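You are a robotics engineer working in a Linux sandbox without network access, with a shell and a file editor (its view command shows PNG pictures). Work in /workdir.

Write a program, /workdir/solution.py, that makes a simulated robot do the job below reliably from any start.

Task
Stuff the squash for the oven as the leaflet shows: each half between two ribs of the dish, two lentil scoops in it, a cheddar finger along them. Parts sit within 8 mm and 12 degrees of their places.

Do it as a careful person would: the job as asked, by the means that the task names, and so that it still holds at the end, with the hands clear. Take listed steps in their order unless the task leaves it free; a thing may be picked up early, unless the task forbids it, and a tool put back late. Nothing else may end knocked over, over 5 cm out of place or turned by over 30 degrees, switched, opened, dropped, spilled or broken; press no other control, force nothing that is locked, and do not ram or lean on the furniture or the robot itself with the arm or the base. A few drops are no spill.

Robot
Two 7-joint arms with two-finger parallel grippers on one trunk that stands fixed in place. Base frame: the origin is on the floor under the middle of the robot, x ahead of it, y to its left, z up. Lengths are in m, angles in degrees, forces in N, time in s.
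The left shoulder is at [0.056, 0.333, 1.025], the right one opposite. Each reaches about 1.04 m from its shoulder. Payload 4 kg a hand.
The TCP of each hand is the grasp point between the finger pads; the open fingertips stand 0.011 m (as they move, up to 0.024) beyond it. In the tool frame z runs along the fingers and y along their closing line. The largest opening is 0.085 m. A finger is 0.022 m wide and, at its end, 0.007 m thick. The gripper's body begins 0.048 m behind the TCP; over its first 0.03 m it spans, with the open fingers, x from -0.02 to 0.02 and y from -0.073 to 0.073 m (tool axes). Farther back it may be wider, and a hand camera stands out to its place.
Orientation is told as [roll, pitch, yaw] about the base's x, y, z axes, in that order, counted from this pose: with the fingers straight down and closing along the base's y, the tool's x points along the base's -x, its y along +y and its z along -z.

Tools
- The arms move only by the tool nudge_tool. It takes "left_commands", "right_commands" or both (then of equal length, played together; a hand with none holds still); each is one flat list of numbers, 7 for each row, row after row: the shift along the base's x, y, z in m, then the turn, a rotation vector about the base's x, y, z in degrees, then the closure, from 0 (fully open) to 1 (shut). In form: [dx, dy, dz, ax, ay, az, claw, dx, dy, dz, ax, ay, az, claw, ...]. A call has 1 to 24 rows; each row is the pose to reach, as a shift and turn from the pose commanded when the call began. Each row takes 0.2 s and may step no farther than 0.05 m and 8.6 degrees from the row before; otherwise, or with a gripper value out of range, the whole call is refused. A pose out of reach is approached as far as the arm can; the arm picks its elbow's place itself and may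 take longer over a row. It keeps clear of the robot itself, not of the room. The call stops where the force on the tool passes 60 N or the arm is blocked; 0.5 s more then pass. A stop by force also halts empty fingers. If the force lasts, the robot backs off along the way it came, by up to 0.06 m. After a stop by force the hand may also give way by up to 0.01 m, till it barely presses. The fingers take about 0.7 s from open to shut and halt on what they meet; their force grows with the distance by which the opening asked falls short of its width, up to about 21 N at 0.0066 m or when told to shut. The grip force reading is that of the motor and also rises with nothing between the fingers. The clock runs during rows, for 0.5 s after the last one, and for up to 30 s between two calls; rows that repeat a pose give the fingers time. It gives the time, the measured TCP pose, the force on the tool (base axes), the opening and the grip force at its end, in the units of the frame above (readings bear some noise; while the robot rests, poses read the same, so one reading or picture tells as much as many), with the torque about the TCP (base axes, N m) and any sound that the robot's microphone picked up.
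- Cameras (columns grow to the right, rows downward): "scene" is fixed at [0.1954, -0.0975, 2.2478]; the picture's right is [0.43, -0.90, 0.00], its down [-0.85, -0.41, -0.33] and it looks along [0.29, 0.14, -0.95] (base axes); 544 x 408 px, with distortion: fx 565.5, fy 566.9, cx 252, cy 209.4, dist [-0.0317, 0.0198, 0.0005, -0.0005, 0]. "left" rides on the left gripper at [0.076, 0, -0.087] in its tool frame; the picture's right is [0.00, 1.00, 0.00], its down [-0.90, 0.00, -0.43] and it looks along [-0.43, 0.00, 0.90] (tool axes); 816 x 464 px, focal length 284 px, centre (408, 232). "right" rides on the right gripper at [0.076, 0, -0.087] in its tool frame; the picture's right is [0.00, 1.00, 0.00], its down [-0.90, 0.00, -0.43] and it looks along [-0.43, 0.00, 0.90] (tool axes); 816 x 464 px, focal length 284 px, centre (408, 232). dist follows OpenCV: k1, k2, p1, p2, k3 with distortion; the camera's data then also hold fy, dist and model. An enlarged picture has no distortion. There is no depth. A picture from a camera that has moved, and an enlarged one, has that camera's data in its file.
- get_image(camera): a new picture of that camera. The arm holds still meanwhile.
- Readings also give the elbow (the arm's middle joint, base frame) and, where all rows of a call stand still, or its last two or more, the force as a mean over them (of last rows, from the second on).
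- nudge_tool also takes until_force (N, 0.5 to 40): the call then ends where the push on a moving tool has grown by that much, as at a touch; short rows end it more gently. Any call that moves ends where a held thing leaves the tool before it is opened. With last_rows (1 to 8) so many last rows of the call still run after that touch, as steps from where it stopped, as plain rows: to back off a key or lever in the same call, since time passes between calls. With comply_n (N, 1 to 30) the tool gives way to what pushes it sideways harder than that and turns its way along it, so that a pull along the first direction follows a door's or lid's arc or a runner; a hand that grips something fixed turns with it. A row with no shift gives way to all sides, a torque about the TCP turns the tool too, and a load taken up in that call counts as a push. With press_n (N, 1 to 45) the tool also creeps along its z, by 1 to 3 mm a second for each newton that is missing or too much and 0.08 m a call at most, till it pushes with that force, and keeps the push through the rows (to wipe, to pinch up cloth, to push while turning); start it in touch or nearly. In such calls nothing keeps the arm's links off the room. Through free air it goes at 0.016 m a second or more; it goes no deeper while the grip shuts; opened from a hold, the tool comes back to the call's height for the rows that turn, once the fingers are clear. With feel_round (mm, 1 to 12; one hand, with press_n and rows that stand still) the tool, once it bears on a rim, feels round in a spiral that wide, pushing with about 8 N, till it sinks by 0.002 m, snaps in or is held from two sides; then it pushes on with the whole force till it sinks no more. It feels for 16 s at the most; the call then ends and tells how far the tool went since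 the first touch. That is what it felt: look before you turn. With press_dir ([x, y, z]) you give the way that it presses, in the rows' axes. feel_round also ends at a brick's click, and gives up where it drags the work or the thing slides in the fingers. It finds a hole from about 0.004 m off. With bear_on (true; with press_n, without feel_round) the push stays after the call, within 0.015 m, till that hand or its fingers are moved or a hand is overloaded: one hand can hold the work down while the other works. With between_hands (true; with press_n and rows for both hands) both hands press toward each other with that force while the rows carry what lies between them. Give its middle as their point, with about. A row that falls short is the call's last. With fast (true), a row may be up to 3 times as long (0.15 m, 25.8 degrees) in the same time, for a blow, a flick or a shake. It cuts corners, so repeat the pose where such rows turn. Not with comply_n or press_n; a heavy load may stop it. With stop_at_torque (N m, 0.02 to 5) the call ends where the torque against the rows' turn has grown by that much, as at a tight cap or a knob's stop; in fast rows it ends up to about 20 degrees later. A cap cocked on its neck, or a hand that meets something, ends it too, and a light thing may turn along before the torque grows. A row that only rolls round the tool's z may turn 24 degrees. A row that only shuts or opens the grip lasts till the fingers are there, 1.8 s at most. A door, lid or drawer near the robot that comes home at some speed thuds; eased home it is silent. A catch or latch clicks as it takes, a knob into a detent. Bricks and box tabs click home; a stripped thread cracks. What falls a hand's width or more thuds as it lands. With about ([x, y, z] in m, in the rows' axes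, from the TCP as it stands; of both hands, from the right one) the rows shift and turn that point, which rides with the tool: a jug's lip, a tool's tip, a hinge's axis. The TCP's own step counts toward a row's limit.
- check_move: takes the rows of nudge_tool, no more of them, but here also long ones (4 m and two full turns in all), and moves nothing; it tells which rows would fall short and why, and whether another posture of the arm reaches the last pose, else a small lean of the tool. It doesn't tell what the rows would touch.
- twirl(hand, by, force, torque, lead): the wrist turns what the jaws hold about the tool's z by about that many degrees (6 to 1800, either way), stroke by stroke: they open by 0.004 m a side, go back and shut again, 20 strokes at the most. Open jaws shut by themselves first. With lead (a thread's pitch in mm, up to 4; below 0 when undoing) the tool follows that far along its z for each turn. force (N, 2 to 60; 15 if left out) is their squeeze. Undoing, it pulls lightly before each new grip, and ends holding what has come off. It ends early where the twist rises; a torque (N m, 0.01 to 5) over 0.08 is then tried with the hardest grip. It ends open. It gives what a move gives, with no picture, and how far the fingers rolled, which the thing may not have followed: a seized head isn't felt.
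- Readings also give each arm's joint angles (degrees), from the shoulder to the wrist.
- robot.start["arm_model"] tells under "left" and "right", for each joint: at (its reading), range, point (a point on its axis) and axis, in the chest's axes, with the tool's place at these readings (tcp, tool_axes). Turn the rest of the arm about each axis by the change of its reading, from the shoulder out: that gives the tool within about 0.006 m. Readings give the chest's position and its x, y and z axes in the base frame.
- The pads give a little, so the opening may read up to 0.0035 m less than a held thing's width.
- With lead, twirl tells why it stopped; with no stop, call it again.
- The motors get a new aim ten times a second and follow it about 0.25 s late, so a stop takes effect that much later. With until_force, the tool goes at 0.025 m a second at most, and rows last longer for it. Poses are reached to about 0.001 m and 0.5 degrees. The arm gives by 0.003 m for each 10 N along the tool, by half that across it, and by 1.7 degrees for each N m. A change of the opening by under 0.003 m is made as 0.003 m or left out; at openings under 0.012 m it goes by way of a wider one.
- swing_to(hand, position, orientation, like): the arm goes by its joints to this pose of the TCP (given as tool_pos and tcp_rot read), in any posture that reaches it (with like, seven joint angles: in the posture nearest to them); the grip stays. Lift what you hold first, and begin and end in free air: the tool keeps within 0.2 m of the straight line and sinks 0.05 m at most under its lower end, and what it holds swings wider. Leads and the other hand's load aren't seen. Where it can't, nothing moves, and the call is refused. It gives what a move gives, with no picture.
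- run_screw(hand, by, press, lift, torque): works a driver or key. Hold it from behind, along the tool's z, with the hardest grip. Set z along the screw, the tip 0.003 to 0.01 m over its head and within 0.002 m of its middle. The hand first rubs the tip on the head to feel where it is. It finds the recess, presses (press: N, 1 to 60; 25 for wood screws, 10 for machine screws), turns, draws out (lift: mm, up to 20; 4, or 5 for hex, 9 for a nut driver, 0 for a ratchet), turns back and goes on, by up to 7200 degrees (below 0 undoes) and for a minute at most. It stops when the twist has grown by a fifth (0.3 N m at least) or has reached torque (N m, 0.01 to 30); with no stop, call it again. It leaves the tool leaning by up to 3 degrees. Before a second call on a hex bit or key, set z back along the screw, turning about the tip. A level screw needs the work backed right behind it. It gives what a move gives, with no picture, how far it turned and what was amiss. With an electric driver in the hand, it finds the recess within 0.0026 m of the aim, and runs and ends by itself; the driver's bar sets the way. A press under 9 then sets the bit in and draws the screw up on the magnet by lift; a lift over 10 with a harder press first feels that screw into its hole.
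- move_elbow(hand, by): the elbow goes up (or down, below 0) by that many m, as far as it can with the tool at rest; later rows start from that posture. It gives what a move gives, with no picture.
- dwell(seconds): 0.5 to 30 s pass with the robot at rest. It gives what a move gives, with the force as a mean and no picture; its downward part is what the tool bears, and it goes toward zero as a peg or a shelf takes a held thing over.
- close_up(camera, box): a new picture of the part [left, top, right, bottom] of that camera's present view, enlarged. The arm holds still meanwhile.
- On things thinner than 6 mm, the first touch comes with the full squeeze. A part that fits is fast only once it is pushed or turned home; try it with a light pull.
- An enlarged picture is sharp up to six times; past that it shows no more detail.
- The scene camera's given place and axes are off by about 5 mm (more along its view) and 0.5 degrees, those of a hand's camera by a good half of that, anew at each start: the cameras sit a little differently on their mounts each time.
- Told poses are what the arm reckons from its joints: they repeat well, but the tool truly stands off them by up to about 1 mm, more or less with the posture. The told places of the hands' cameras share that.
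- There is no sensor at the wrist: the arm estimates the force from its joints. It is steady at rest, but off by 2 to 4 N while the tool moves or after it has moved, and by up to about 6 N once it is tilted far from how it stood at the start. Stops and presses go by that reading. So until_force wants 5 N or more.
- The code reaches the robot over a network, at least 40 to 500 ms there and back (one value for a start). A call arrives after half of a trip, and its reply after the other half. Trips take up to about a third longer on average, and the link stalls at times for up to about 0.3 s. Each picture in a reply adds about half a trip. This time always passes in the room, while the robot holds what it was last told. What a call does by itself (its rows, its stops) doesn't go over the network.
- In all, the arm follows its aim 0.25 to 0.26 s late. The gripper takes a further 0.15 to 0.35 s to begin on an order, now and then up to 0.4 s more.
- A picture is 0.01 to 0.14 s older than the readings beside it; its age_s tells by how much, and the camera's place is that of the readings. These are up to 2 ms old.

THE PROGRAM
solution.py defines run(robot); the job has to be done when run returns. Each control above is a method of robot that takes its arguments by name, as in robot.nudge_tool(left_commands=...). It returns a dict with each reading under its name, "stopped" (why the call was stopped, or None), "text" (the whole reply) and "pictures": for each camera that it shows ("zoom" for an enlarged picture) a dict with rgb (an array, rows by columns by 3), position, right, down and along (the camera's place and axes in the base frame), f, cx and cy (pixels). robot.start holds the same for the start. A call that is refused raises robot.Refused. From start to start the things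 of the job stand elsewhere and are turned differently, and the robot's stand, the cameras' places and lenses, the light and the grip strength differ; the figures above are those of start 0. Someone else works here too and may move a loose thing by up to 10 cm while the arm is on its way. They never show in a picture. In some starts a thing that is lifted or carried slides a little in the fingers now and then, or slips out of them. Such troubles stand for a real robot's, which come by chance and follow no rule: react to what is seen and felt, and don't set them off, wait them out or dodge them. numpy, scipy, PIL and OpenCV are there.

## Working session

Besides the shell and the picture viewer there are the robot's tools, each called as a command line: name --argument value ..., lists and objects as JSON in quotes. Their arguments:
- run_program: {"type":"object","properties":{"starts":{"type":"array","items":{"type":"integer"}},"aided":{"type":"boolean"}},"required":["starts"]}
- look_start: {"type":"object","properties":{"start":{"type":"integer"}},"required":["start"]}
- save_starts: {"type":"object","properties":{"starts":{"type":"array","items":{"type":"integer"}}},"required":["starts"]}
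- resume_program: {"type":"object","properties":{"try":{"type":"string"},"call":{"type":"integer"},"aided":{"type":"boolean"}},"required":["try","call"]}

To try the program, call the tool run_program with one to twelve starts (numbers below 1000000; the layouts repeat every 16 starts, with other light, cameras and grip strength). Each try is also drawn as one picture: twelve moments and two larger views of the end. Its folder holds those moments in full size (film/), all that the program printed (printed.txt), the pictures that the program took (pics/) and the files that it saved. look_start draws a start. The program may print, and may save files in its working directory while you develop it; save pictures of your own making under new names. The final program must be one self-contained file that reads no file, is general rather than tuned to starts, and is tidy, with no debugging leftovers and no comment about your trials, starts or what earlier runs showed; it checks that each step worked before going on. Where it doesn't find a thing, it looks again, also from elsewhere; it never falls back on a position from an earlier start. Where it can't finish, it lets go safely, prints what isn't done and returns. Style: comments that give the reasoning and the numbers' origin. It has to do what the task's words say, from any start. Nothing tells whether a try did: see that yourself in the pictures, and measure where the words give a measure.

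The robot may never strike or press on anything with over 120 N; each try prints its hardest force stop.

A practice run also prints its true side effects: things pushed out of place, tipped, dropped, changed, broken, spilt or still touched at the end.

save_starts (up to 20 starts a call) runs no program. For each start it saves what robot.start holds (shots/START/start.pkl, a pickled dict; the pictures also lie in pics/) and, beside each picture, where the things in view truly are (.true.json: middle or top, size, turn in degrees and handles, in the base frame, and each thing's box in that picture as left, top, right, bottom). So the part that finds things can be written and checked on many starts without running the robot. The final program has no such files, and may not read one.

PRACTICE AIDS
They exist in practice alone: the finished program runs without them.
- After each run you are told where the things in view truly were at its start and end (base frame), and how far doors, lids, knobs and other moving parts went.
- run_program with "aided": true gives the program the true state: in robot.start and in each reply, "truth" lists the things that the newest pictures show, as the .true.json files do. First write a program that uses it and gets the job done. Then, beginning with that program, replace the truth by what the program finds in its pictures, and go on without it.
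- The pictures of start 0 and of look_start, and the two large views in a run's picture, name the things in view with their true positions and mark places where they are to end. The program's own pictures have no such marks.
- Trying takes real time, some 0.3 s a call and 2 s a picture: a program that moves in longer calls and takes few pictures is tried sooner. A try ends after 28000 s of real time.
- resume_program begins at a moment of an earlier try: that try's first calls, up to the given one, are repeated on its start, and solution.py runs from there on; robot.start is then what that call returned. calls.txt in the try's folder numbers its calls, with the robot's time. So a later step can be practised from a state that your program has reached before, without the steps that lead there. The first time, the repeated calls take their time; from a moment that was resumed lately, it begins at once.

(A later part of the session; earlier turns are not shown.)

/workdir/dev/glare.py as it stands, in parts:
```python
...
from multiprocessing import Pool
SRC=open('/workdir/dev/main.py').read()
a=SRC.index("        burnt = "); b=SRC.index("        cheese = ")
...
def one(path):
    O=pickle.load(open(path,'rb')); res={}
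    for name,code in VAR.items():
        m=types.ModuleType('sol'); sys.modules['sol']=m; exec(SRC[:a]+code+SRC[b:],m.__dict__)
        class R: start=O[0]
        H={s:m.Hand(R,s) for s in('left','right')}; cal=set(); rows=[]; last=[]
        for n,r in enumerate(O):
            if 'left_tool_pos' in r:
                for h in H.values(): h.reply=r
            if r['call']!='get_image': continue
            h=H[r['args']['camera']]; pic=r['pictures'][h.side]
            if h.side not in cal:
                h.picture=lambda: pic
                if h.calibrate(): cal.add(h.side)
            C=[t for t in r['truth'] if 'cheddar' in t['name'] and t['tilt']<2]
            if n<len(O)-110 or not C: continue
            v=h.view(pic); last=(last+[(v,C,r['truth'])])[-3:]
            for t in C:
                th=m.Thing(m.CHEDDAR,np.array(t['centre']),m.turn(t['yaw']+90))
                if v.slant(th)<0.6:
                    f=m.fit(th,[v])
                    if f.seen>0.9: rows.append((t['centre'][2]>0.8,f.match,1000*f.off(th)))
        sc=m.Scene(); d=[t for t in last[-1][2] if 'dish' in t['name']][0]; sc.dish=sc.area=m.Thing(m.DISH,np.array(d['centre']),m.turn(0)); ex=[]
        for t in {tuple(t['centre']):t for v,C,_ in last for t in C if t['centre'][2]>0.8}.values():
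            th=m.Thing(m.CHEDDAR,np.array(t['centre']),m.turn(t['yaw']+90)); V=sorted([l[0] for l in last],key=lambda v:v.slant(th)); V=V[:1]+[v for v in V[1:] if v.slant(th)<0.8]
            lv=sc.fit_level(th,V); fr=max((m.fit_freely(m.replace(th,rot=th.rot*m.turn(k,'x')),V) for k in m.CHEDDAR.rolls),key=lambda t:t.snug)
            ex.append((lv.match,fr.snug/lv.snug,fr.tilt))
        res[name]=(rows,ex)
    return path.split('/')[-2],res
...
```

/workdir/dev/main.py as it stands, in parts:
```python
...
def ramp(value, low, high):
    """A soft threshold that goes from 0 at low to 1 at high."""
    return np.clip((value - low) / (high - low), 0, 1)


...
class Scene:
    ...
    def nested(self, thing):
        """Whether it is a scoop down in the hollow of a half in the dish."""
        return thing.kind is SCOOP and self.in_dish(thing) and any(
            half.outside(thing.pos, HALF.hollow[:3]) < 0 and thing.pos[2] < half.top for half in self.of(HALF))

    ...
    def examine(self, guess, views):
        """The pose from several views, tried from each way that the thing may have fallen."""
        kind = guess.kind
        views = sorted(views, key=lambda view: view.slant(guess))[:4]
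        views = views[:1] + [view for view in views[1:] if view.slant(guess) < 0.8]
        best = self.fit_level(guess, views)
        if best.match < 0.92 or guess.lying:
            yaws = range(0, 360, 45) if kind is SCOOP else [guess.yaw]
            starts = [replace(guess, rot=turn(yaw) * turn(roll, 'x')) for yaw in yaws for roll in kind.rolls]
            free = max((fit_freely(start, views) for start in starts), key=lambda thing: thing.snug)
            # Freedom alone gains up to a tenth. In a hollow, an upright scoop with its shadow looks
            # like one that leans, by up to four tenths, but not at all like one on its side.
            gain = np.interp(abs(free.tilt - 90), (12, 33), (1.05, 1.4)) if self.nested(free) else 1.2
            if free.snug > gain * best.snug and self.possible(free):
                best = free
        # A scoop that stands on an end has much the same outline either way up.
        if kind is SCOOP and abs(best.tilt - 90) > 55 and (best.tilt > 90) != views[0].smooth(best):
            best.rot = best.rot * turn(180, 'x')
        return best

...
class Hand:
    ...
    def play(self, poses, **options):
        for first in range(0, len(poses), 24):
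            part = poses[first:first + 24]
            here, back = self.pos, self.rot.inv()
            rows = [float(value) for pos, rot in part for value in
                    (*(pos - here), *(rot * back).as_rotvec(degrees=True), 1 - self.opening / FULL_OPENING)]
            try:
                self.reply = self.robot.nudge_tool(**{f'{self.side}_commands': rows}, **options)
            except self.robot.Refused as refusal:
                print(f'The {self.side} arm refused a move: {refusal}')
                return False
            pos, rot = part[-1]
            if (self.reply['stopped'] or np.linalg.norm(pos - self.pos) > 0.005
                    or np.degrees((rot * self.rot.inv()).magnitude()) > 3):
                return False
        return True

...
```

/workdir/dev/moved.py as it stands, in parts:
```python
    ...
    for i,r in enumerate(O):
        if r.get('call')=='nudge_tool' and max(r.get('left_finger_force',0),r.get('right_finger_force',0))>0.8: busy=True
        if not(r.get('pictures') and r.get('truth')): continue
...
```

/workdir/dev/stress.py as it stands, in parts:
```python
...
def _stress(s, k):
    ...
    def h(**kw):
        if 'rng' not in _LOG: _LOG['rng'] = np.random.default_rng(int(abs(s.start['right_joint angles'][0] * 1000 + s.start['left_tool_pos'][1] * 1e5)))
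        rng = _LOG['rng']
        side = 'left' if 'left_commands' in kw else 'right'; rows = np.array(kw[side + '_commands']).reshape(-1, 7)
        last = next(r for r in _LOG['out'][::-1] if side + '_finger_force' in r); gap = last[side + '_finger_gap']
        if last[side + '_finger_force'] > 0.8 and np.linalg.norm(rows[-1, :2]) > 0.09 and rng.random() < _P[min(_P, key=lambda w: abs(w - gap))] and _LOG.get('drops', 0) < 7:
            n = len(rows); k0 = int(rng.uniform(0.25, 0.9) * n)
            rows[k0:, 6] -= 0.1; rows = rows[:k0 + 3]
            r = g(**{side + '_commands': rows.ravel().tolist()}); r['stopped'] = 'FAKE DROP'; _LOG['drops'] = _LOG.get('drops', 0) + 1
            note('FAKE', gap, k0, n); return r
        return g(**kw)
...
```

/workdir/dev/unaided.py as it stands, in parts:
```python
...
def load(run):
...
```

```bash
cd /workdir && python3 - <<'EOF'
s=open('dev/main.py').read()
old="""            # Freedom alone gains up to a tenth. In a hollow, an upright scoop with its shadow looks
            # like one that leans, by up to four tenths, but not at all like one on its side.
            gain = np.interp(abs(free.tilt - 90), (12, 33), (1.05, 1.4)) if self.nested(free) else 1.2
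"""
new="""            # Freedom alone gains up to a tenth. In a hollow, which hides its foot, an upright scoop
            # looks like one that leans, by up to three tenths, but hardly like one on its side.
            gain = np.interp(abs(free.tilt - 90), (12, 45), (1.13, 1.35)) if self.nested(free) else 1.2
"""
assert old in s; s=s.replace(old,new); open('dev/main.py','w').write(s)
import pickle,numpy as np
o=pickle.load(open('runs/056_start11111/out.pkl','rb'))
for a,b in ((150,153),(238,245),(272,279),(300,305),(434,439)):
    for n in range(a,b+1):
        r=o[n]
        if r['call']!='nudge_tool': continue
        rows=np.array(r['args']['left_commands']).reshape(-1,7)
        print(n,'t%.1f'%r['time'],len(rows),'ask %.1f'%((1-rows[-1,6])*85),'gap %.1f'%(r['left_finger_gap']*1000),'F',r['left_finger_force'],r['left_wrist_force'],(np.array(r['left_tool_pos'])*1000).round(1),str(r['stopped'])[:100])
    print()
print(o[304]['text'][:700])
EOF
```

```text
151 t284.9 9 ask 44.7 gap 45.2 F 0.0 [4.7, -1.4, -2.4] [607. 198. 787.] None
152 t287.4 3 ask 28.0 gap 31.2 F 0.0 [3.8, -1.4, -0.9] [607.3 198.4 787.2] stopped in row 3 (left hand): the held thing left the tool; the commanded pose is now the measured o
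153 t289.2 3 ask 44.7 gap 45.2 F 0.1 [4.0, -1.3, -0.9] [607.3 198.4 787.2] None

239 t444.4 7 ask 35.1 gap 34.8 F 0.0 [0.3, -0.7, -2.2] [601.6   1.3 817.6] None
240 t446.1 3 ask 23.3 gap 25.6 F 10.3 [0.4, -0.9, -2.1] [601.7   1.3 818. ] None
241 t447.9 5 ask 23.3 gap 25.6 F 10.3 [1.4, -0.8, -2.3] [602.3   1.3 857.3] None
242 t453.3 23 ask 23.3 gap 25.6 F 10.3 [-0.9, -0.4, 1.3] [617.9 250.  856.5] None
243 t456.7 13 ask 23.3 gap 25.6 F 10.3 [-1.4, -0.4, 2.4] [617.7 250.  801.4] None
244 t458.2 3 ask 35.0 gap 35.2 F 0.0 [-1.4, -0.4, 2.5] [617.7 250.  801.5] None
245 t459.7 4 ask 35.0 gap 35.2 F 0.0 [-1.3, 0.0, 1.0] [617.6 249.2 860.9] None

272 t513.8 3 ask 28.0 gap 29.6 F 7.1 [-2.1, 1.4, 2.7] [602.7 246.8 790.1] None
273 t515.6 3 ask 44.7 gap 44.8 F 0.0 [-2.1, 1.6, 2.5] [602.7 246.9 790.1] None
274 t517.8 3 ask 27.1 gap 29.2 F 9.8 [-2.3, 1.5, 1.7] [602.6 246.9 790.2] None
275 t519.7 6 ask 27.1 gap 29.2 F 9.5 [-1.3, 0.6, -1.3] [602.7 246.5 846.1] None
276 t525.5 24 ask 27.1 gap 29.2 F 9.9 [-0.4, 1.3, -0.4] [593.9 250.8 846.2] None
277 t528.2 6 ask 27.1 gap 29.2 F 9.3 [2.2, 2.5, -0.7] [592.7 248.5 846.7] None
278 t531.5 13 ask 27.1 gap 29.2 F 9.2 [1.1, 3.4, -3.2] [593.2 250.4 788.1] None
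279 t533.3 3 ask 39.7 gap 39.6 F 0.1 [1.2, 3.3, -3.0] [593.1 250.4 788.1] None

301 t591.8 9 ask 44.7 gap 45.2 F 0.1 [0.3, 1.8, -0.8] [593.  249.2 790.4] None
302 t594.2 3 ask 28.0 gap 28.4 F 0.5 [0.6, 1.8, -0.5] [593.1 249.2 790.8] stopped in row 3 (left hand): the held thing left the tool; the commanded pose is now the measured o
303 t596.1 3 ask 44.7 gap 45.2 F 0.1 [0.6, 1.8, -1.0] [593.  249.2 790.7] None
304 t598.8 3 ask 25.9 gap 35.6 F 0.1 [0.8, 1.3, -0.5] [593.  249.1 790.8] stopped in row 3 (left hand): the held thing left the tool; the commanded pose is now the measured o
305 t600.5 3 ask 44.7 gap 44.8 F 0.0 [0.1, 1.7, -1.9] [592.9 249.  790.9] None

434 t861.0 3 ask 28.0 gap 28.4 F 0.4 [0.6, 2.5, -1.4] [594.1 251.9 789.7] None
435 t862.7 3 ask 44.7 gap 44.4 F 0.0 [0.6, 2.3, -1.1] [594.1 251.9 789.7] None
436 t865.3 3 ask 25.9 gap 26.8 F 1.7 [2.0, 0.8, -0.8] [593.9 251.9 789.8] stopped in row 3 (left hand): the held thing left the tool; the commanded pose is now the measured o
437 t867.1 3 ask 44.7 gap 44.8 F 0.1 [1.6, 0.6, -0.8] [593.9 251.9 789.8] None
438 t868.8 3 ask 24.3 gap 26.0 F 9.4 [1.1, 0.7, -0.6] [593.9 251.8 789.8] None
439 t870.5 3 ask 44.7 gap 44.4 F 0.0 [1.0, 0.8, -0.6] [593.9 251.8 789.8] None

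time: 598.8
left_tool_pos: [0.593, 0.2491, 0.7908]
left_tcp_rot: [-0.1, 30.1, 180.0]
left_wrist_force: [0.8, 1.3, -0.5]
left_mean force: [0.67, 1.5, -0.49]
left_wrist_torque: [-0.26, 0.1, -0.1]
left_finger_gap: 0.0356
left_finger_force: 0.1
left_joint angles: [20.3, 39.7, 11.6, 118.7, 5.4, -7.3, -18.8]
left_elbow: [0.3151, 0.242, 1.3478]
right_tool_pos: [0.4994, -0.5496, 1.0487]
right_tcp_rot: [0.2, 10.3, -179.8]
right_wrist_force: [-0.5, 0.2, -0.4]
right_mean force: [-0.47, 0.13, -0.4]
right_wrist_torque: [-0.04, -0.05, 0.0]
right_finger_gap: 0.0848
right_finger_force: 0.0
right_joint angles: [7.6, 24.9, 57.1, 85.4, -29.0, 74.5, 52.3]
right_elbow: [0.2409, -0.314, 1.4039]
left joints allow 
```

```bash
cd /workdir && cat dev/narrow.py | head -30; python3 dev/narrow.py 20 400 > /tmp/n.txt; grep -E "^\(" /tmp/n.txt; grep -E "L( |$)" /tmp/n.txt | cut -c1-120 | tail -42
```

```text
"""series of grips in place: asked>gap/force, L where the thing 'left the tool'; and what became of the hold"""
import pickle,glob,sys,numpy as np,collections,re
C=collections.Counter(); rows=[]
for p in sorted(glob.glob('/workdir/runs/*/out.pkl')):
    run=p.split('/')[-2]
    if int(run[:3])<int(sys.argv[1]): continue
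    try: o=pickle.load(open(p,'rb')); L=open(p.replace('out.pkl','log.txt')).read().split('\n')
    except Exception: continue
    plan=insp=None
    for i,l in enumerate(L):
        w=l.split()
        if len(w)<4: continue
        if w[2]=='plan': plan=l
        if w[2]=='inspect': insp=l
        if w[2] in('grip','NOGRIP') and plan and insp:
            n=int(w[0]); side='left' if '[left' in plan else 'right'; s=[]; m=n
            while o[m]['call']=='nudge_tool' and len(o[m]['args'].get(side+'_commands',[]))==21 and max(map(abs,o[m]['args'][side+'_commands'][:3]))<1e-9 and 'until_force' not in o[m]['args']: m-=1
            for k in range(m+1,n+1,2):
                r=o[k]; s.append('%.1f>%.1f/%.0f%s'%(85*(1-r['args'][side+'_commands'][-1]),1000*r[side+'_finger_gap'],r[side+'_finger_force'],'L' if r['stopped'] else ''))
            kind=insp.split('<')[1][:5] if '<' in insp else '?'
            lost=any('left the tool' in x for x in L[i+1:i+4] if x and int(x.split()[0])<=n+2 and int(x.split()[0])>n)
            C[kind,len(s),w[2],'lost' if lost else '']+=1
            if kind=='scoop' and (len(s)>2 or any('L' in x for x in s)): rows.append('%s %d %s %s %s | %s %s'%(run[:3]+run[9:],n,re.search(r'y\S+ t\d+',insp).group(),re.search(r'h\S+ l\S+ w\S+',plan).group(),insp.split()[6][:3],' '.join(s),w[2]+(' lost' if lost else '')))
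for k in sorted(C): print(k,C[k])
print('\n'.join(rows[-int(sys.argv[2]):]))
('finge', 1, 'grip', '') 274
('finge', 1, 'grip', 'lost') 14
('finge', 4, 'NOGRIP', '') 4
('half ', 1, 'NOGRIP', '') 1
('half ', 1, 'grip', '') 364
('half ', 1, 'grip', 'lost') 14
('half ', 2, 'grip', '') 1
('half ', 3, 'grip', '') 1
('half ', 4, 'NOGRIP', '') 15
('half ', 4, 'grip', '') 2
('scoop', 1, 'NOGRIP', '') 7
('scoop', 1, 'grip', '') 564
('scoop', 1, 'grip', 'lost') 8
('scoop', 2, 'NOGRIP', '') 3
('scoop', 2, 'grip', '') 91
('scoop', 2, 'grip', 'lost') 2
('scoop', 3, 'NOGRIP', '') 1
('scoop', 3, 'grip', '') 52
('scoop', 3, 'grip', 'lost') 14
('scoop', 4, 'NOGRIP', '') 34
('scoop', 4, 'grip', '') 12
('scoop', 4, 'grip', 'lost') 7
02040 599 y70.8 t85 h-15 l-10>55 w32.5 791 | 29.8>30.4/0 27.9>28.3/0 25.8>26.5/0 24.0>25.6/2L NOGRIP
02040 695 y82.7 t83 h0 l0>55 w32.6 792 | 29.9>30.4/0 27.9>28.3/0 25.8>28.3/2L grip
02040 730 y84.1 t85 h0 l0>55 w32.7 791 | 30.0>30.4/0 27.9>28.3/0 25.8>27.3/4L 24.8>27.3/7 grip
02041 148 y-25.4 t58 h90 l55>-3 w32.5 798 | 29.8>30.4/1L 27.9>29.6/3 27.1>29.3/5 grip
02041 412 y37.5 t11 h0 l10>-0 w32.4 806 | 29.7>31.6/1L grip
02041 568 y-71.9 t80 h0 l-10>55 w34.7 791 | 32.0>32.5/0 30.0>30.4/0 27.9>28.4/0L 25.9>26.4/0 NOGRIP
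02042 187 y-70.3 t81 h15 l-10>55 w32.7 775 | 30.0>32.3/0L 29.8>30.7/2 28.2>30.4/6 grip
02242 483 y81.3 t87 h-90 l0>-10 w30.4 776 | 27.7>27.5/0 25.0>25.3/0L 22.8>25.0/6 grip
02242 516 y-2.9 t89 h75 l55>-10 w33.3 774 | 30.6>39.7/1L NOGRIP
03478 292 y87.0 t86 h0 l55>-10 w32.5 775 | 29.8>29.6/5L 27.1>28.8/7 26.3>28.8/10 grip
03478 349 y-26.8 t180 h90 l55>-10 w32.3 792 | 29.6>35.2/2L NOGRIP
03478 533 y4.0 t0 h-30 l30>30 w30.7 774 | 28.0>36.8/1L NOGRIP
03478 622 y0.7 t0 h0 l30>30 w30.7 774 | 28.0>38.0/0L NOGRIP
03478 645 y1.9 t0 h-30 l30>30 w30.7 774 | 28.0>34.4/2L NOGRIP
03986 485 y83.2 t82 h90 l10>-10 w30.3 779 | 27.6>28.1/0 25.6>25.2/0L 22.7>24.4/5 21.9>24.0/8 grip
0414000 88 y-0.6 t0 h0 l30>30 w30.7 773 | 28.0>28.4/0L 25.9>27.6/5 25.1>27.6/7 grip
04390 146 y77.2 t83 h-15 l55>-10 w32.5 799 | 29.8>32.5/1L grip
04390 180 y69.0 t80 h-15 l55>-10 w32.4 799 | 29.7>29.7/1 27.2>28.0/26L 25.5>27.7/10 grip
04390 384 y-1.3 t0 h0 l30>30 w30.7 773 | 28.0>29.1/0L 26.6>28.3/4L 25.8>28.0/6 grip
04390 551 y86.9 t86 h0 l0>0 w32.4 790 | 29.7>30.0/0 27.5>28.0/0 25.5>27.7/0L 25.2>26.0/2 NOGRIP
04391 380 y-22.0 t82 h75 l38>38 w32.6 780 | 29.9>30.0/0 27.5>28.1/0 25.6>26.0/0 23.5>33.2/0L NOGRIP
04391 556 y45.0 t137 h90 l55>-10 w32.5 799 | 29.8>32.4/0L 29.9>30.4/0 27.9>29.1/4 26.6>28.4/5 grip
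04391 593 y89.0 t85 h0 l-10>55 w32.5 774 | 29.8>30.4/0 27.9>34.8/2L NOGRIP
04391 673 y-82.6 t85 h15 l0>55 w33.2 774 | 30.5>30.4/0 27.9>30.8/0L 28.3>28.4/0 25.9>27.6/3 NOGRIP
04491 186 y9.2 t89 h90 l38>38 w31.4 780 | 28.7>28.4/0 25.9>26.4/0 23.9>25.2/3L 22.7>24.8/5 grip lost
04491 223 y3.6 t89 h90 l38>38 w30.8 779 | 28.1>28.1/0 25.6>26.0/0 23.5>25.2/1L 22.7>24.0/2 NOGRIP
04491 289 y1.7 t86 h90 l38>38 w30.8 780 | 28.1>28.1/0 25.6>26.0/0 23.5>27.6/0L 25.1>25.2/0 NOGRIP
04493 248 y68.7 t87 h0 l0>0 w32.6 792 | 29.9>30.5/0 28.0>29.5/0L 27.0>28.3/4 25.8>27.6/5 grip
04493 471 y-0.2 t0 h45 l30>30 w30.7 774 | 28.0>28.3/2L 25.8>27.6/5 grip
05110505 229 y87.5 t86 h0 l0>0 w30.7 791 | 28.0>28.1/0 25.6>26.0/0 23.5>23.9/0 21.4>22.1/2L NOGRIP
05110505 517 y-88.2 t85 h0 l0>0 w30.7 791 | 28.0>28.3/1 25.8>26.9/1L 24.4>26.5/5 grip lost
05310505 43 y-88.6 t85 h91 l0>0 w26.9 792 | 24.2>23.9/0 21.4>21.6/2 19.1>17.9/2L 15.4>15.6/0 NOGRIP
05410606 282 y-62.5 t75 h-63 l0>0 w29.8 792 | 27.1>27.3/0 24.8>24.4/0L 21.9>21.6/0L 19.1>21.3/7 grip
05410707 208 y-3.9 t0 h0 l0>0 w30.7 791 | 28.0>28.5/0 26.0>26.7/2L 24.2>24.5/2 22.0>24.0/5 grip lost
05611111 153 y-6.8 t85 h-97 l55>-10 w30.7 775 | 28.0>31.2/0L NOGRIP
05611111 305 y1.8 t0 h0 l30>30 w30.7 774 | 28.0>28.4/0L 25.9>35.6/0L NOGRIP
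05611111 439 y10.2 t0 h-30 l30>30 w30.7 773 | 28.0>28.4/0 25.9>26.8/2L 24.3>26.0/9 NOGRIP
```

```bash
cd /workdir && python3 - <<'EOF'
import pickle,numpy as np
for f in ('/tmp/ev_0.1_0.2_0.52_0.6.pkl','/tmp/ev_0.14_0.28_0.56_0.64.pkl'):
    R=pickle.load(open(f,'rb'))
    for d in (1,0):
        print(f[8:],d,'lying l1',np.sort([r['l1'] for r in R if r['dish']==d and r['lab']=='side'])[-8:].round(2),'m',np.sort([r['m'] for r in R if r['dish']==d and r['lab']=='side'])[-6:].round(2),'up l1',np.percentile([r['l1'] for r in R if r['dish']==d and r['lab']=='up'],[5,25,50]).round(2))
EOF
grep -n "coloured" dev/main.py; awk 'length>120' dev/main.py; sed -n '/With the cloth as white/,/^        }/p' dev/main.py; cat dev/tip.py
```

```text
0.1_0.2_0.52_0.6.pkl 1 lying l1 [0.7  0.71 0.71 0.72 0.72 0.72 0.75 0.78] m [0.84 0.85 0.85 0.85 0.86 0.87] up l1 [0.59 0.68 0.75]
0.1_0.2_0.52_0.6.pkl 0 lying l1 [0.68 0.68 0.68 0.68 0.69 0.69 0.69 0.69] m [0.91 0.91 0.92 0.93 0.94 0.97] up l1 [0.91 0.94 0.95]
0.14_0.28_0.56_0.64.pkl 1 lying l1 [0.7  0.7  0.71 0.72 0.72 0.74 0.74 0.77] m [0.87 0.88 0.88 0.89 0.89 0.89] up l1 [0.69 0.8  0.85]
0.14_0.28_0.56_0.64.pkl 0 lying l1 [0.68 0.68 0.68 0.68 0.69 0.69 0.7  0.71] m [0.89 0.9  0.91 0.92 0.93 0.96] up l1 [0.9  0.94 0.95]
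        # With the cloth as white, the parts differ in hue (0 red, 1 yellow) and in richness:
        # lentils are red-brown and richer than the walnut, squash is rich yellow, cheddar pale
        # yellow, and the dish is a slightly green grey. The limits lie between their colours.
        r, g, b = np.moveaxis(self.rgb, -1, 0)
        chroma = r - b
        hue = (g - b + 0.03) / np.maximum(chroma, 0.02)
        rich = chroma + chroma / np.maximum(r, 0.02)
        reddish, yellow = ramp(hue, 0.22, 0.30) * ramp(hue, 0.64, 0.56), ramp(hue, 0.52, 0.60) * ramp(hue, 0.95, 0.87)
        matt = rich + 0.25 * ramp(g, 0.85, 1.1)   # sheen and clipping make the brightest yellow too pale
        pale = ramp(matt, 0.42, 0.52) * ramp(matt, 1.2, 1.0)
        cheese = ramp(chroma, 0.09, 0.16) * ramp(hue + 0.3 * rich, 0.89, 0.99) * pale
        greenish = ramp(1 - (r + b) / (2 * g + 0.001), -0.025, 0.02)
        self.maps = {
            HALF: ramp(chroma, 0.10, 0.20) * yellow * ramp(rich, 0.85, 1.1),
            # In a hollow, lentils are tinged yellow and the shadow is red-brown, but half as bright.
            SCOOP: ramp(chroma, 0.14, 0.28) * reddish * ramp(rich - 3 * hue, -0.8, -0.55),
            # The blurred edge of a half is pale yellow too, but thin.
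            CHEDDAR: cv2.morphologyEx(cheese, cv2.MORPH_OPEN, np.ones((3, 3), np.uint8)),
            DISH: greenish * ramp(g, 0.3, 0.45) * ramp(chroma, 0.3, 0.2),
            PADS: ramp(chroma, 0.2, 0.12) * ramp(g, 0.42, 0.28),
        }


# development: lets some scoops go on their side over the hollow
_rng = np.random.default_rng(); _TIP = {'done': set(), 'now': 0}
_plan, _deliver = Cook.plan, Cook.deliver
def _tip_plan(s, thing, place):
    _TIP['now'] = 0
    if thing.kind is SCOOP and place is not None and thing.tilt < 1 and not s.scene.in_dish(thing):
        slot = round(s.scene.dish.local(place.pos)[1] / 0.0825)
        second = any(t.off(place) < 0.06 for t in s.scene.of(SCOOP) if s.scene.in_dish(t))
        if slot not in _TIP['done'] and not second:
            way = _rng.choice([-1, 1]); keep = SCOOP.holds
            SCOOP.holds = (replace(keep[0], leans=(-10,) if way > 0 else (38,)),)
            g = _plan(s, thing, place); SCOOP.holds = keep
            if g and g.direct: _TIP['now'] = way; _TIP['slot'] = slot; _TIP['done'].add(slot); return g
    return _plan(s, thing, place)
def _tip_deliver(s, grasp, held, place):
    ok = _deliver(s, grasp, held, place)
    if ok and _TIP['now']:
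        h = grasp.hand; mid = h.pos + h.rot.apply(held.pos); rot = attitude(0, 50 if _TIP['now'] > 0 else -10)
        rot = rot if _rng.random() < 0.7 else turn(_rng.uniform(-35, 35)) * rot
        inward = -np.sign(s.scene.dish.local(place.pos)[0]) * _rng.uniform(-0.002, 0.008)
        pos = mid + [inward, 0, 0] - rot.apply(held.pos)
        pos[2] += s.scene.level + 0.038 - (pos + rot.apply(gripper_points(0.03)))[:, 2].min()
        h.move((h.pos + 0.012 * UP, h.rot), (pos + 0.012 * UP, rot), (pos, rot), step=0.01)
        _TIP['done'].add(_TIP['slot']); _LOG['drops'] = _LOG.get('drops', 0) + 1; note('TIPPED', _TIP['slot'], _TIP['now'], inward * 1000.0)
    return ok
Cook.plan, Cook.deliver = _tip_plan, _tip_deliver
ROUNDS = 45
```

```bash
cd /workdir && python3 - <<'EOF'
s=open('dev/main.py').read()
old="""        reddish, yellow = ramp(hue, 0.22, 0.30) * ramp(hue, 0.64, 0.56), ramp(hue, 0.52, 0.60) * ramp(hue, 0.95, 0.87)
"""
new="""        reddish = ramp(hue, 0.22, 0.30) * ramp(hue, 0.64, 0.56)
        yellow = ramp(hue, 0.52, 0.60) * ramp(hue, 0.95, 0.87)
"""
assert old in s; open('dev/main.py','w').write(s.replace(old,new))
EOF
cp dev/main.py dev/main_v6c.py; cat dev/main.py dev/log.py dev/tip.py > solution.py; python3 -c "import ast;ast.parse(open('/workdir/solution.py').read())"
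```

```text
(no output)
```

run_program --starts '[13111,12606,12101,12404]' --aided true

```text
start 13111: the program ran to its end; ended at 689 s after 360 calls; force stops 0; side effects: none; picture: runs/058_start13111/film.png
truly, at the start (base frame, m): hollow squash half middle [0.612, 0.355, 0.775], turned -90.0 degrees; lentil stuffing scoop middle [0.647, -0.195, 0.773], turned -90.0 degrees; lentil stuffing scoop middle [0.572, -0.195, 0.773], turned -90.0 degrees; cheddar finger middle [0.502, 0.325, 0.765], turned 0.0 degrees; hollow squash half middle [0.612, 0.272, 0.775], turned -90.0 degrees; lentil stuffing scoop middle [0.647, -0.265, 0.773], turned -90.0 degrees; lentil stuffing scoop middle [0.558, -0.277, 0.773], turned 60.0 degrees; cheddar finger middle [0.502, 0.21, 0.765], turned 0.0 degrees; hollow squash half middle [0.612, 0.189, 0.775], turned -90.0 degrees; lentil stuffing scoop middle [0.66, -0.32, 0.773], turned 106.0 degrees; lentil stuffing scoop middle [0.572, -0.335, 0.773], turned -90.0 degrees; cheddar finger middle [0.502, -0.265, 0.765], turned 0.0 degrees; ribbed oven dish middle [0.594, 0.0, 0.773], turned -90.0 degrees; walnut carving board middle [0.572, 0.0, 0.755], turned -90.0 degrees
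truly, at the end (base frame, m): hollow squash half middle [0.593, 0.083, 0.78], turned -90.0 degrees; lentil stuffing scoop middle [0.575, 0.083, 0.79], turned -89.0 degrees; lentil stuffing scoop middle [0.612, 0.083, 0.79], turned -90.0 degrees; cheddar finger middle [0.595, 0.083, 0.809], turned 90.0 degrees; hollow squash half middle [0.593, 0.0, 0.78], turned -90.0 degrees; lentil stuffing scoop middle [0.581, -0.084, 0.79], turned 100.0 degrees; lentil stuffing scoop middle [0.613, -0.001, 0.79], turned 60.0 degrees; cheddar finger middle [0.594, 0.001, 0.809], turned 90.0 degrees; hollow squash half middle [0.594, -0.082, 0.78], turned -90.0 degrees; lentil stuffing scoop middle [0.577, 0.001, 0.79], turned 104.0 degrees; lentil stuffing scoop middle [0.613, -0.084, 0.79], turned -90.0 degrees; cheddar finger middle [0.595, -0.082, 0.809], turned -90.0 degrees; cream side plate middle [0.708, 0.535, 0.76], turned -7.0 degrees
All three halves are stuffed.
calls 360 troubles 4 drops 2 max tilt 0

start 12606: the program ran to its end; ended at 894 s after 480 calls; force stops 0; side effects: none; picture: runs/058_start12606/film.png
truly, at the start (base frame, m): hollow squash half middle [0.612, 0.405, 0.775], turned -90.0 degrees; lentil stuffing scoop middle [0.647, -0.145, 0.773], turned -90.0 degrees; lentil stuffing scoop middle [0.572, -0.145, 0.773], turned -90.0 degrees; cheddar finger middle [0.502, 0.375, 0.765], turned 0.0 degrees; hollow squash half middle [0.612, 0.322, 0.775], turned -90.0 degrees; lentil stuffing scoop middle [0.643, -0.208, 0.773], turned 106.0 degrees; lentil stuffing scoop middle [0.572, -0.215, 0.773], turned -90.0 degrees; cheddar finger middle [0.502, 0.26, 0.765], turned 0.0 degrees; hollow squash half middle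 [0.612, 0.239, 0.775], turned -90.0 degrees; lentil stuffing scoop middle [0.647, -0.285, 0.773], turned -90.0 degrees; lentil stuffing scoop middle [0.572, -0.285, 0.773], turned -90.0 degrees; cheddar finger middle [0.502, -0.215, 0.765], turned 0.0 degrees; ribbed oven dish middle [0.594, 0.05, 0.773], turned -90.0 degrees; walnut carving board middle [0.572, 0.05, 0.755], turned -90.0 degrees; squash leaflet middle [0.825, -0.126, 0.883], turned -86.0 degrees
truly, at the end (base frame, m): hollow squash half middle [0.594, 0.133, 0.78], turned -90.0 degrees; lentil stuffing scoop middle [0.613, 0.133, 0.79], turned -90.0 degrees; lentil stuffing scoop middle [0.612, -0.032, 0.79], turned -91.0 degrees; cheddar finger middle [0.594, 0.132, 0.809], turned 91.0 degrees; hollow squash half middle [0.594, 0.05, 0.78], turned -91.0 degrees; lentil stuffing scoop middle [0.576, 0.134, 0.79], turned 103.0 degrees; lentil stuffing scoop middle [0.61, 0.05, 0.79], turned 99.0 degrees; cheddar finger middle [0.595, 0.051, 0.809], turned 89.0 degrees; hollow squash half middle [0.593, -0.032, 0.78], turned -91.0 degrees; lentil stuffing scoop middle [0.576, 0.051, 0.79], turned -91.0 degrees; lentil stuffing scoop middle [0.577, -0.032, 0.79], turned 75.0 degrees; cheddar finger middle [0.595, -0.032, 0.809], turned -91.0 degrees; cream side plate middle [0.615, 0.567, 0.76], turned 1.0 degrees
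All three halves are stuffed.
calls 480 troubles 8 drops 2 max tilt 0

start 12101: the program ran to its end; ended at 693 s after 342 calls; force stops 0; side effects: none; picture: runs/058_start12101/film.png
truly, at the start (base frame, m): hollow squash half middle [0.712, 0.255, 0.775], turned -90.0 degrees; lentil stuffing scoop middle [0.747, -0.295, 0.773], turned -90.0 degrees; lentil stuffing scoop middle [0.666, -0.309, 0.773], turned -96.0 degrees; cheddar finger middle [0.583, 0.217, 0.765], turned 161.0 degrees; hollow squash half middle [0.712, 0.172, 0.775], turned -90.0 degrees; lentil stuffing scoop middle [0.747, -0.365, 0.773], turned -90.0 degrees; lentil stuffing scoop middle [0.672, -0.365, 0.773], turned -90.0 degrees; cheddar finger middle [0.588, 0.11, 0.765], turned -89.0 degrees; hollow squash half middle [0.712, 0.089, 0.775], turned -90.0 degrees; lentil stuffing scoop middle [0.747, -0.435, 0.773], turned -90.0 degrees; lentil stuffing scoop middle [0.672, -0.435, 0.773], turned -90.0 degrees; cheddar finger middle [0.602, -0.365, 0.765], turned 0.0 degrees
truly, at the end (base frame, m): hollow squash half middle [0.693, -0.018, 0.78], turned -90.0 degrees; lentil stuffing scoop middle [0.713, -0.019, 0.79], turned 15.0 degrees; lentil stuffing scoop middle [0.675, -0.018, 0.79], turned -99.0 degrees; cheddar finger middle [0.695, -0.018, 0.809], turned 90.0 degrees; hollow squash half middle [0.693, -0.101, 0.78], turned -90.0 degrees; lentil stuffing scoop middle [0.677, -0.099, 0.79], turned -92.0 degrees; lentil stuffing scoop middle [0.712, -0.101, 0.79], turned -90.0 degrees; cheddar finger middle [0.694, -0.101, 0.809], turned -89.0 degrees; hollow squash half middle [0.693, -0.182, 0.78], turned -90.0 degrees; lentil stuffing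 scoop middle [0.713, -0.183, 0.79], turned -180.0 degrees; lentil stuffing scoop middle [0.674, -0.182, 0.79], turned -90.0 degrees; cheddar finger middle [0.693, -0.183, 0.809], turned -91.0 degrees; cream side plate middle [0.745, 0.448, 0.76], turned -10.0 degrees
All three halves are stuffed.
calls 342 troubles 3 drops 3 max tilt 0

start 12404: the program ran to its end; ended at 492 s after 265 calls; force stops 0; side effects: none; picture: runs/058_start12404/film.png
truly, at the start (base frame, m): hollow squash half middle [0.662, 0.405, 0.775], turned -90.0 degrees; lentil stuffing scoop middle [0.697, -0.145, 0.773], turned -90.0 degrees; lentil stuffing scoop middle [0.622, -0.145, 0.773], turned -90.0 degrees; cheddar finger middle [0.552, 0.375, 0.765], turned 0.0 degrees; hollow squash half middle [0.662, 0.322, 0.775], turned -90.0 degrees; lentil stuffing scoop middle [0.697, -0.215, 0.773], turned -90.0 degrees; lentil stuffing scoop middle [0.622, -0.215, 0.773], turned -90.0 degrees; cheddar finger middle [0.552, 0.26, 0.765], turned 0.0 degrees; hollow squash half middle [0.662, 0.239, 0.775], turned -90.0 degrees; lentil stuffing scoop middle [0.697, -0.285, 0.773], turned -90.0 degrees; lentil stuffing scoop middle [0.622, -0.285, 0.773], turned -90.0 degrees; cheddar finger middle [0.532, -0.224, 0.765], turned -67.0 degrees; ribbed oven dish middle [0.644, 0.05, 0.773], turned -90.0 degrees; walnut carving board middle [0.622, 0.05, 0.755], turned -90.0 degrees; squash leaflet middle [0.882, -0.117, 0.883], turned -94.0 degrees
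truly, at the end (base frame, m): hollow squash half middle [0.644, 0.132, 0.78], turned -90.0 degrees; lentil stuffing scoop middle [0.626, 0.132, 0.79], turned -90.0 degrees; lentil stuffing scoop middle [0.663, 0.131, 0.79], turned -88.0 degrees; cheddar finger middle [0.644, 0.131, 0.809], turned 90.0 degrees; hollow squash half middle [0.643, 0.049, 0.78], turned -90.0 degrees; lentil stuffing scoop middle [0.661, 0.047, 0.79], turned -91.0 degrees; lentil stuffing scoop middle [0.623, 0.049, 0.79], turned -85.0 degrees; cheddar finger middle [0.644, 0.049, 0.809], turned 89.0 degrees; hollow squash half middle [0.643, -0.033, 0.78], turned -90.0 degrees; lentil stuffing scoop middle [0.661, -0.035, 0.79], turned -95.0 degrees; lentil stuffing scoop middle [0.625, -0.034, 0.79], turned -90.0 degrees; cheddar finger middle [0.645, -0.034, 0.809], turned -89.0 degrees; cream side plate middle [0.698, 0.611, 0.76], turned 8.0 degrees
All three halves are stuffed.
calls 265 troubles 1 drops 1 max tilt 0
```

```bash
cd /workdir && cp dev/main.py solution.py && python3 -m pyflakes solution.py 2>/dev/null; awk 'length>120' solution.py; cmp solution.py dev/main_v6c.py && echo same; python3 -c "print([(s,s%16) for s in range(14000,16400,101)])"
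```

```text
same
[(14000, 0), (14101, 5), (14202, 10), (14303, 15), (14404, 4), (14505, 9), (14606, 14), (14707, 3), (14808, 8), (14909, 13), (15010, 2), (15111, 7), (15212, 12), (15313, 1), (15414, 6), (15515, 11), (15616, 0), (15717, 5), (15818, 10), (15919, 15), (16020, 4), (16121, 9), (16222, 14), (16323, 3)]
```

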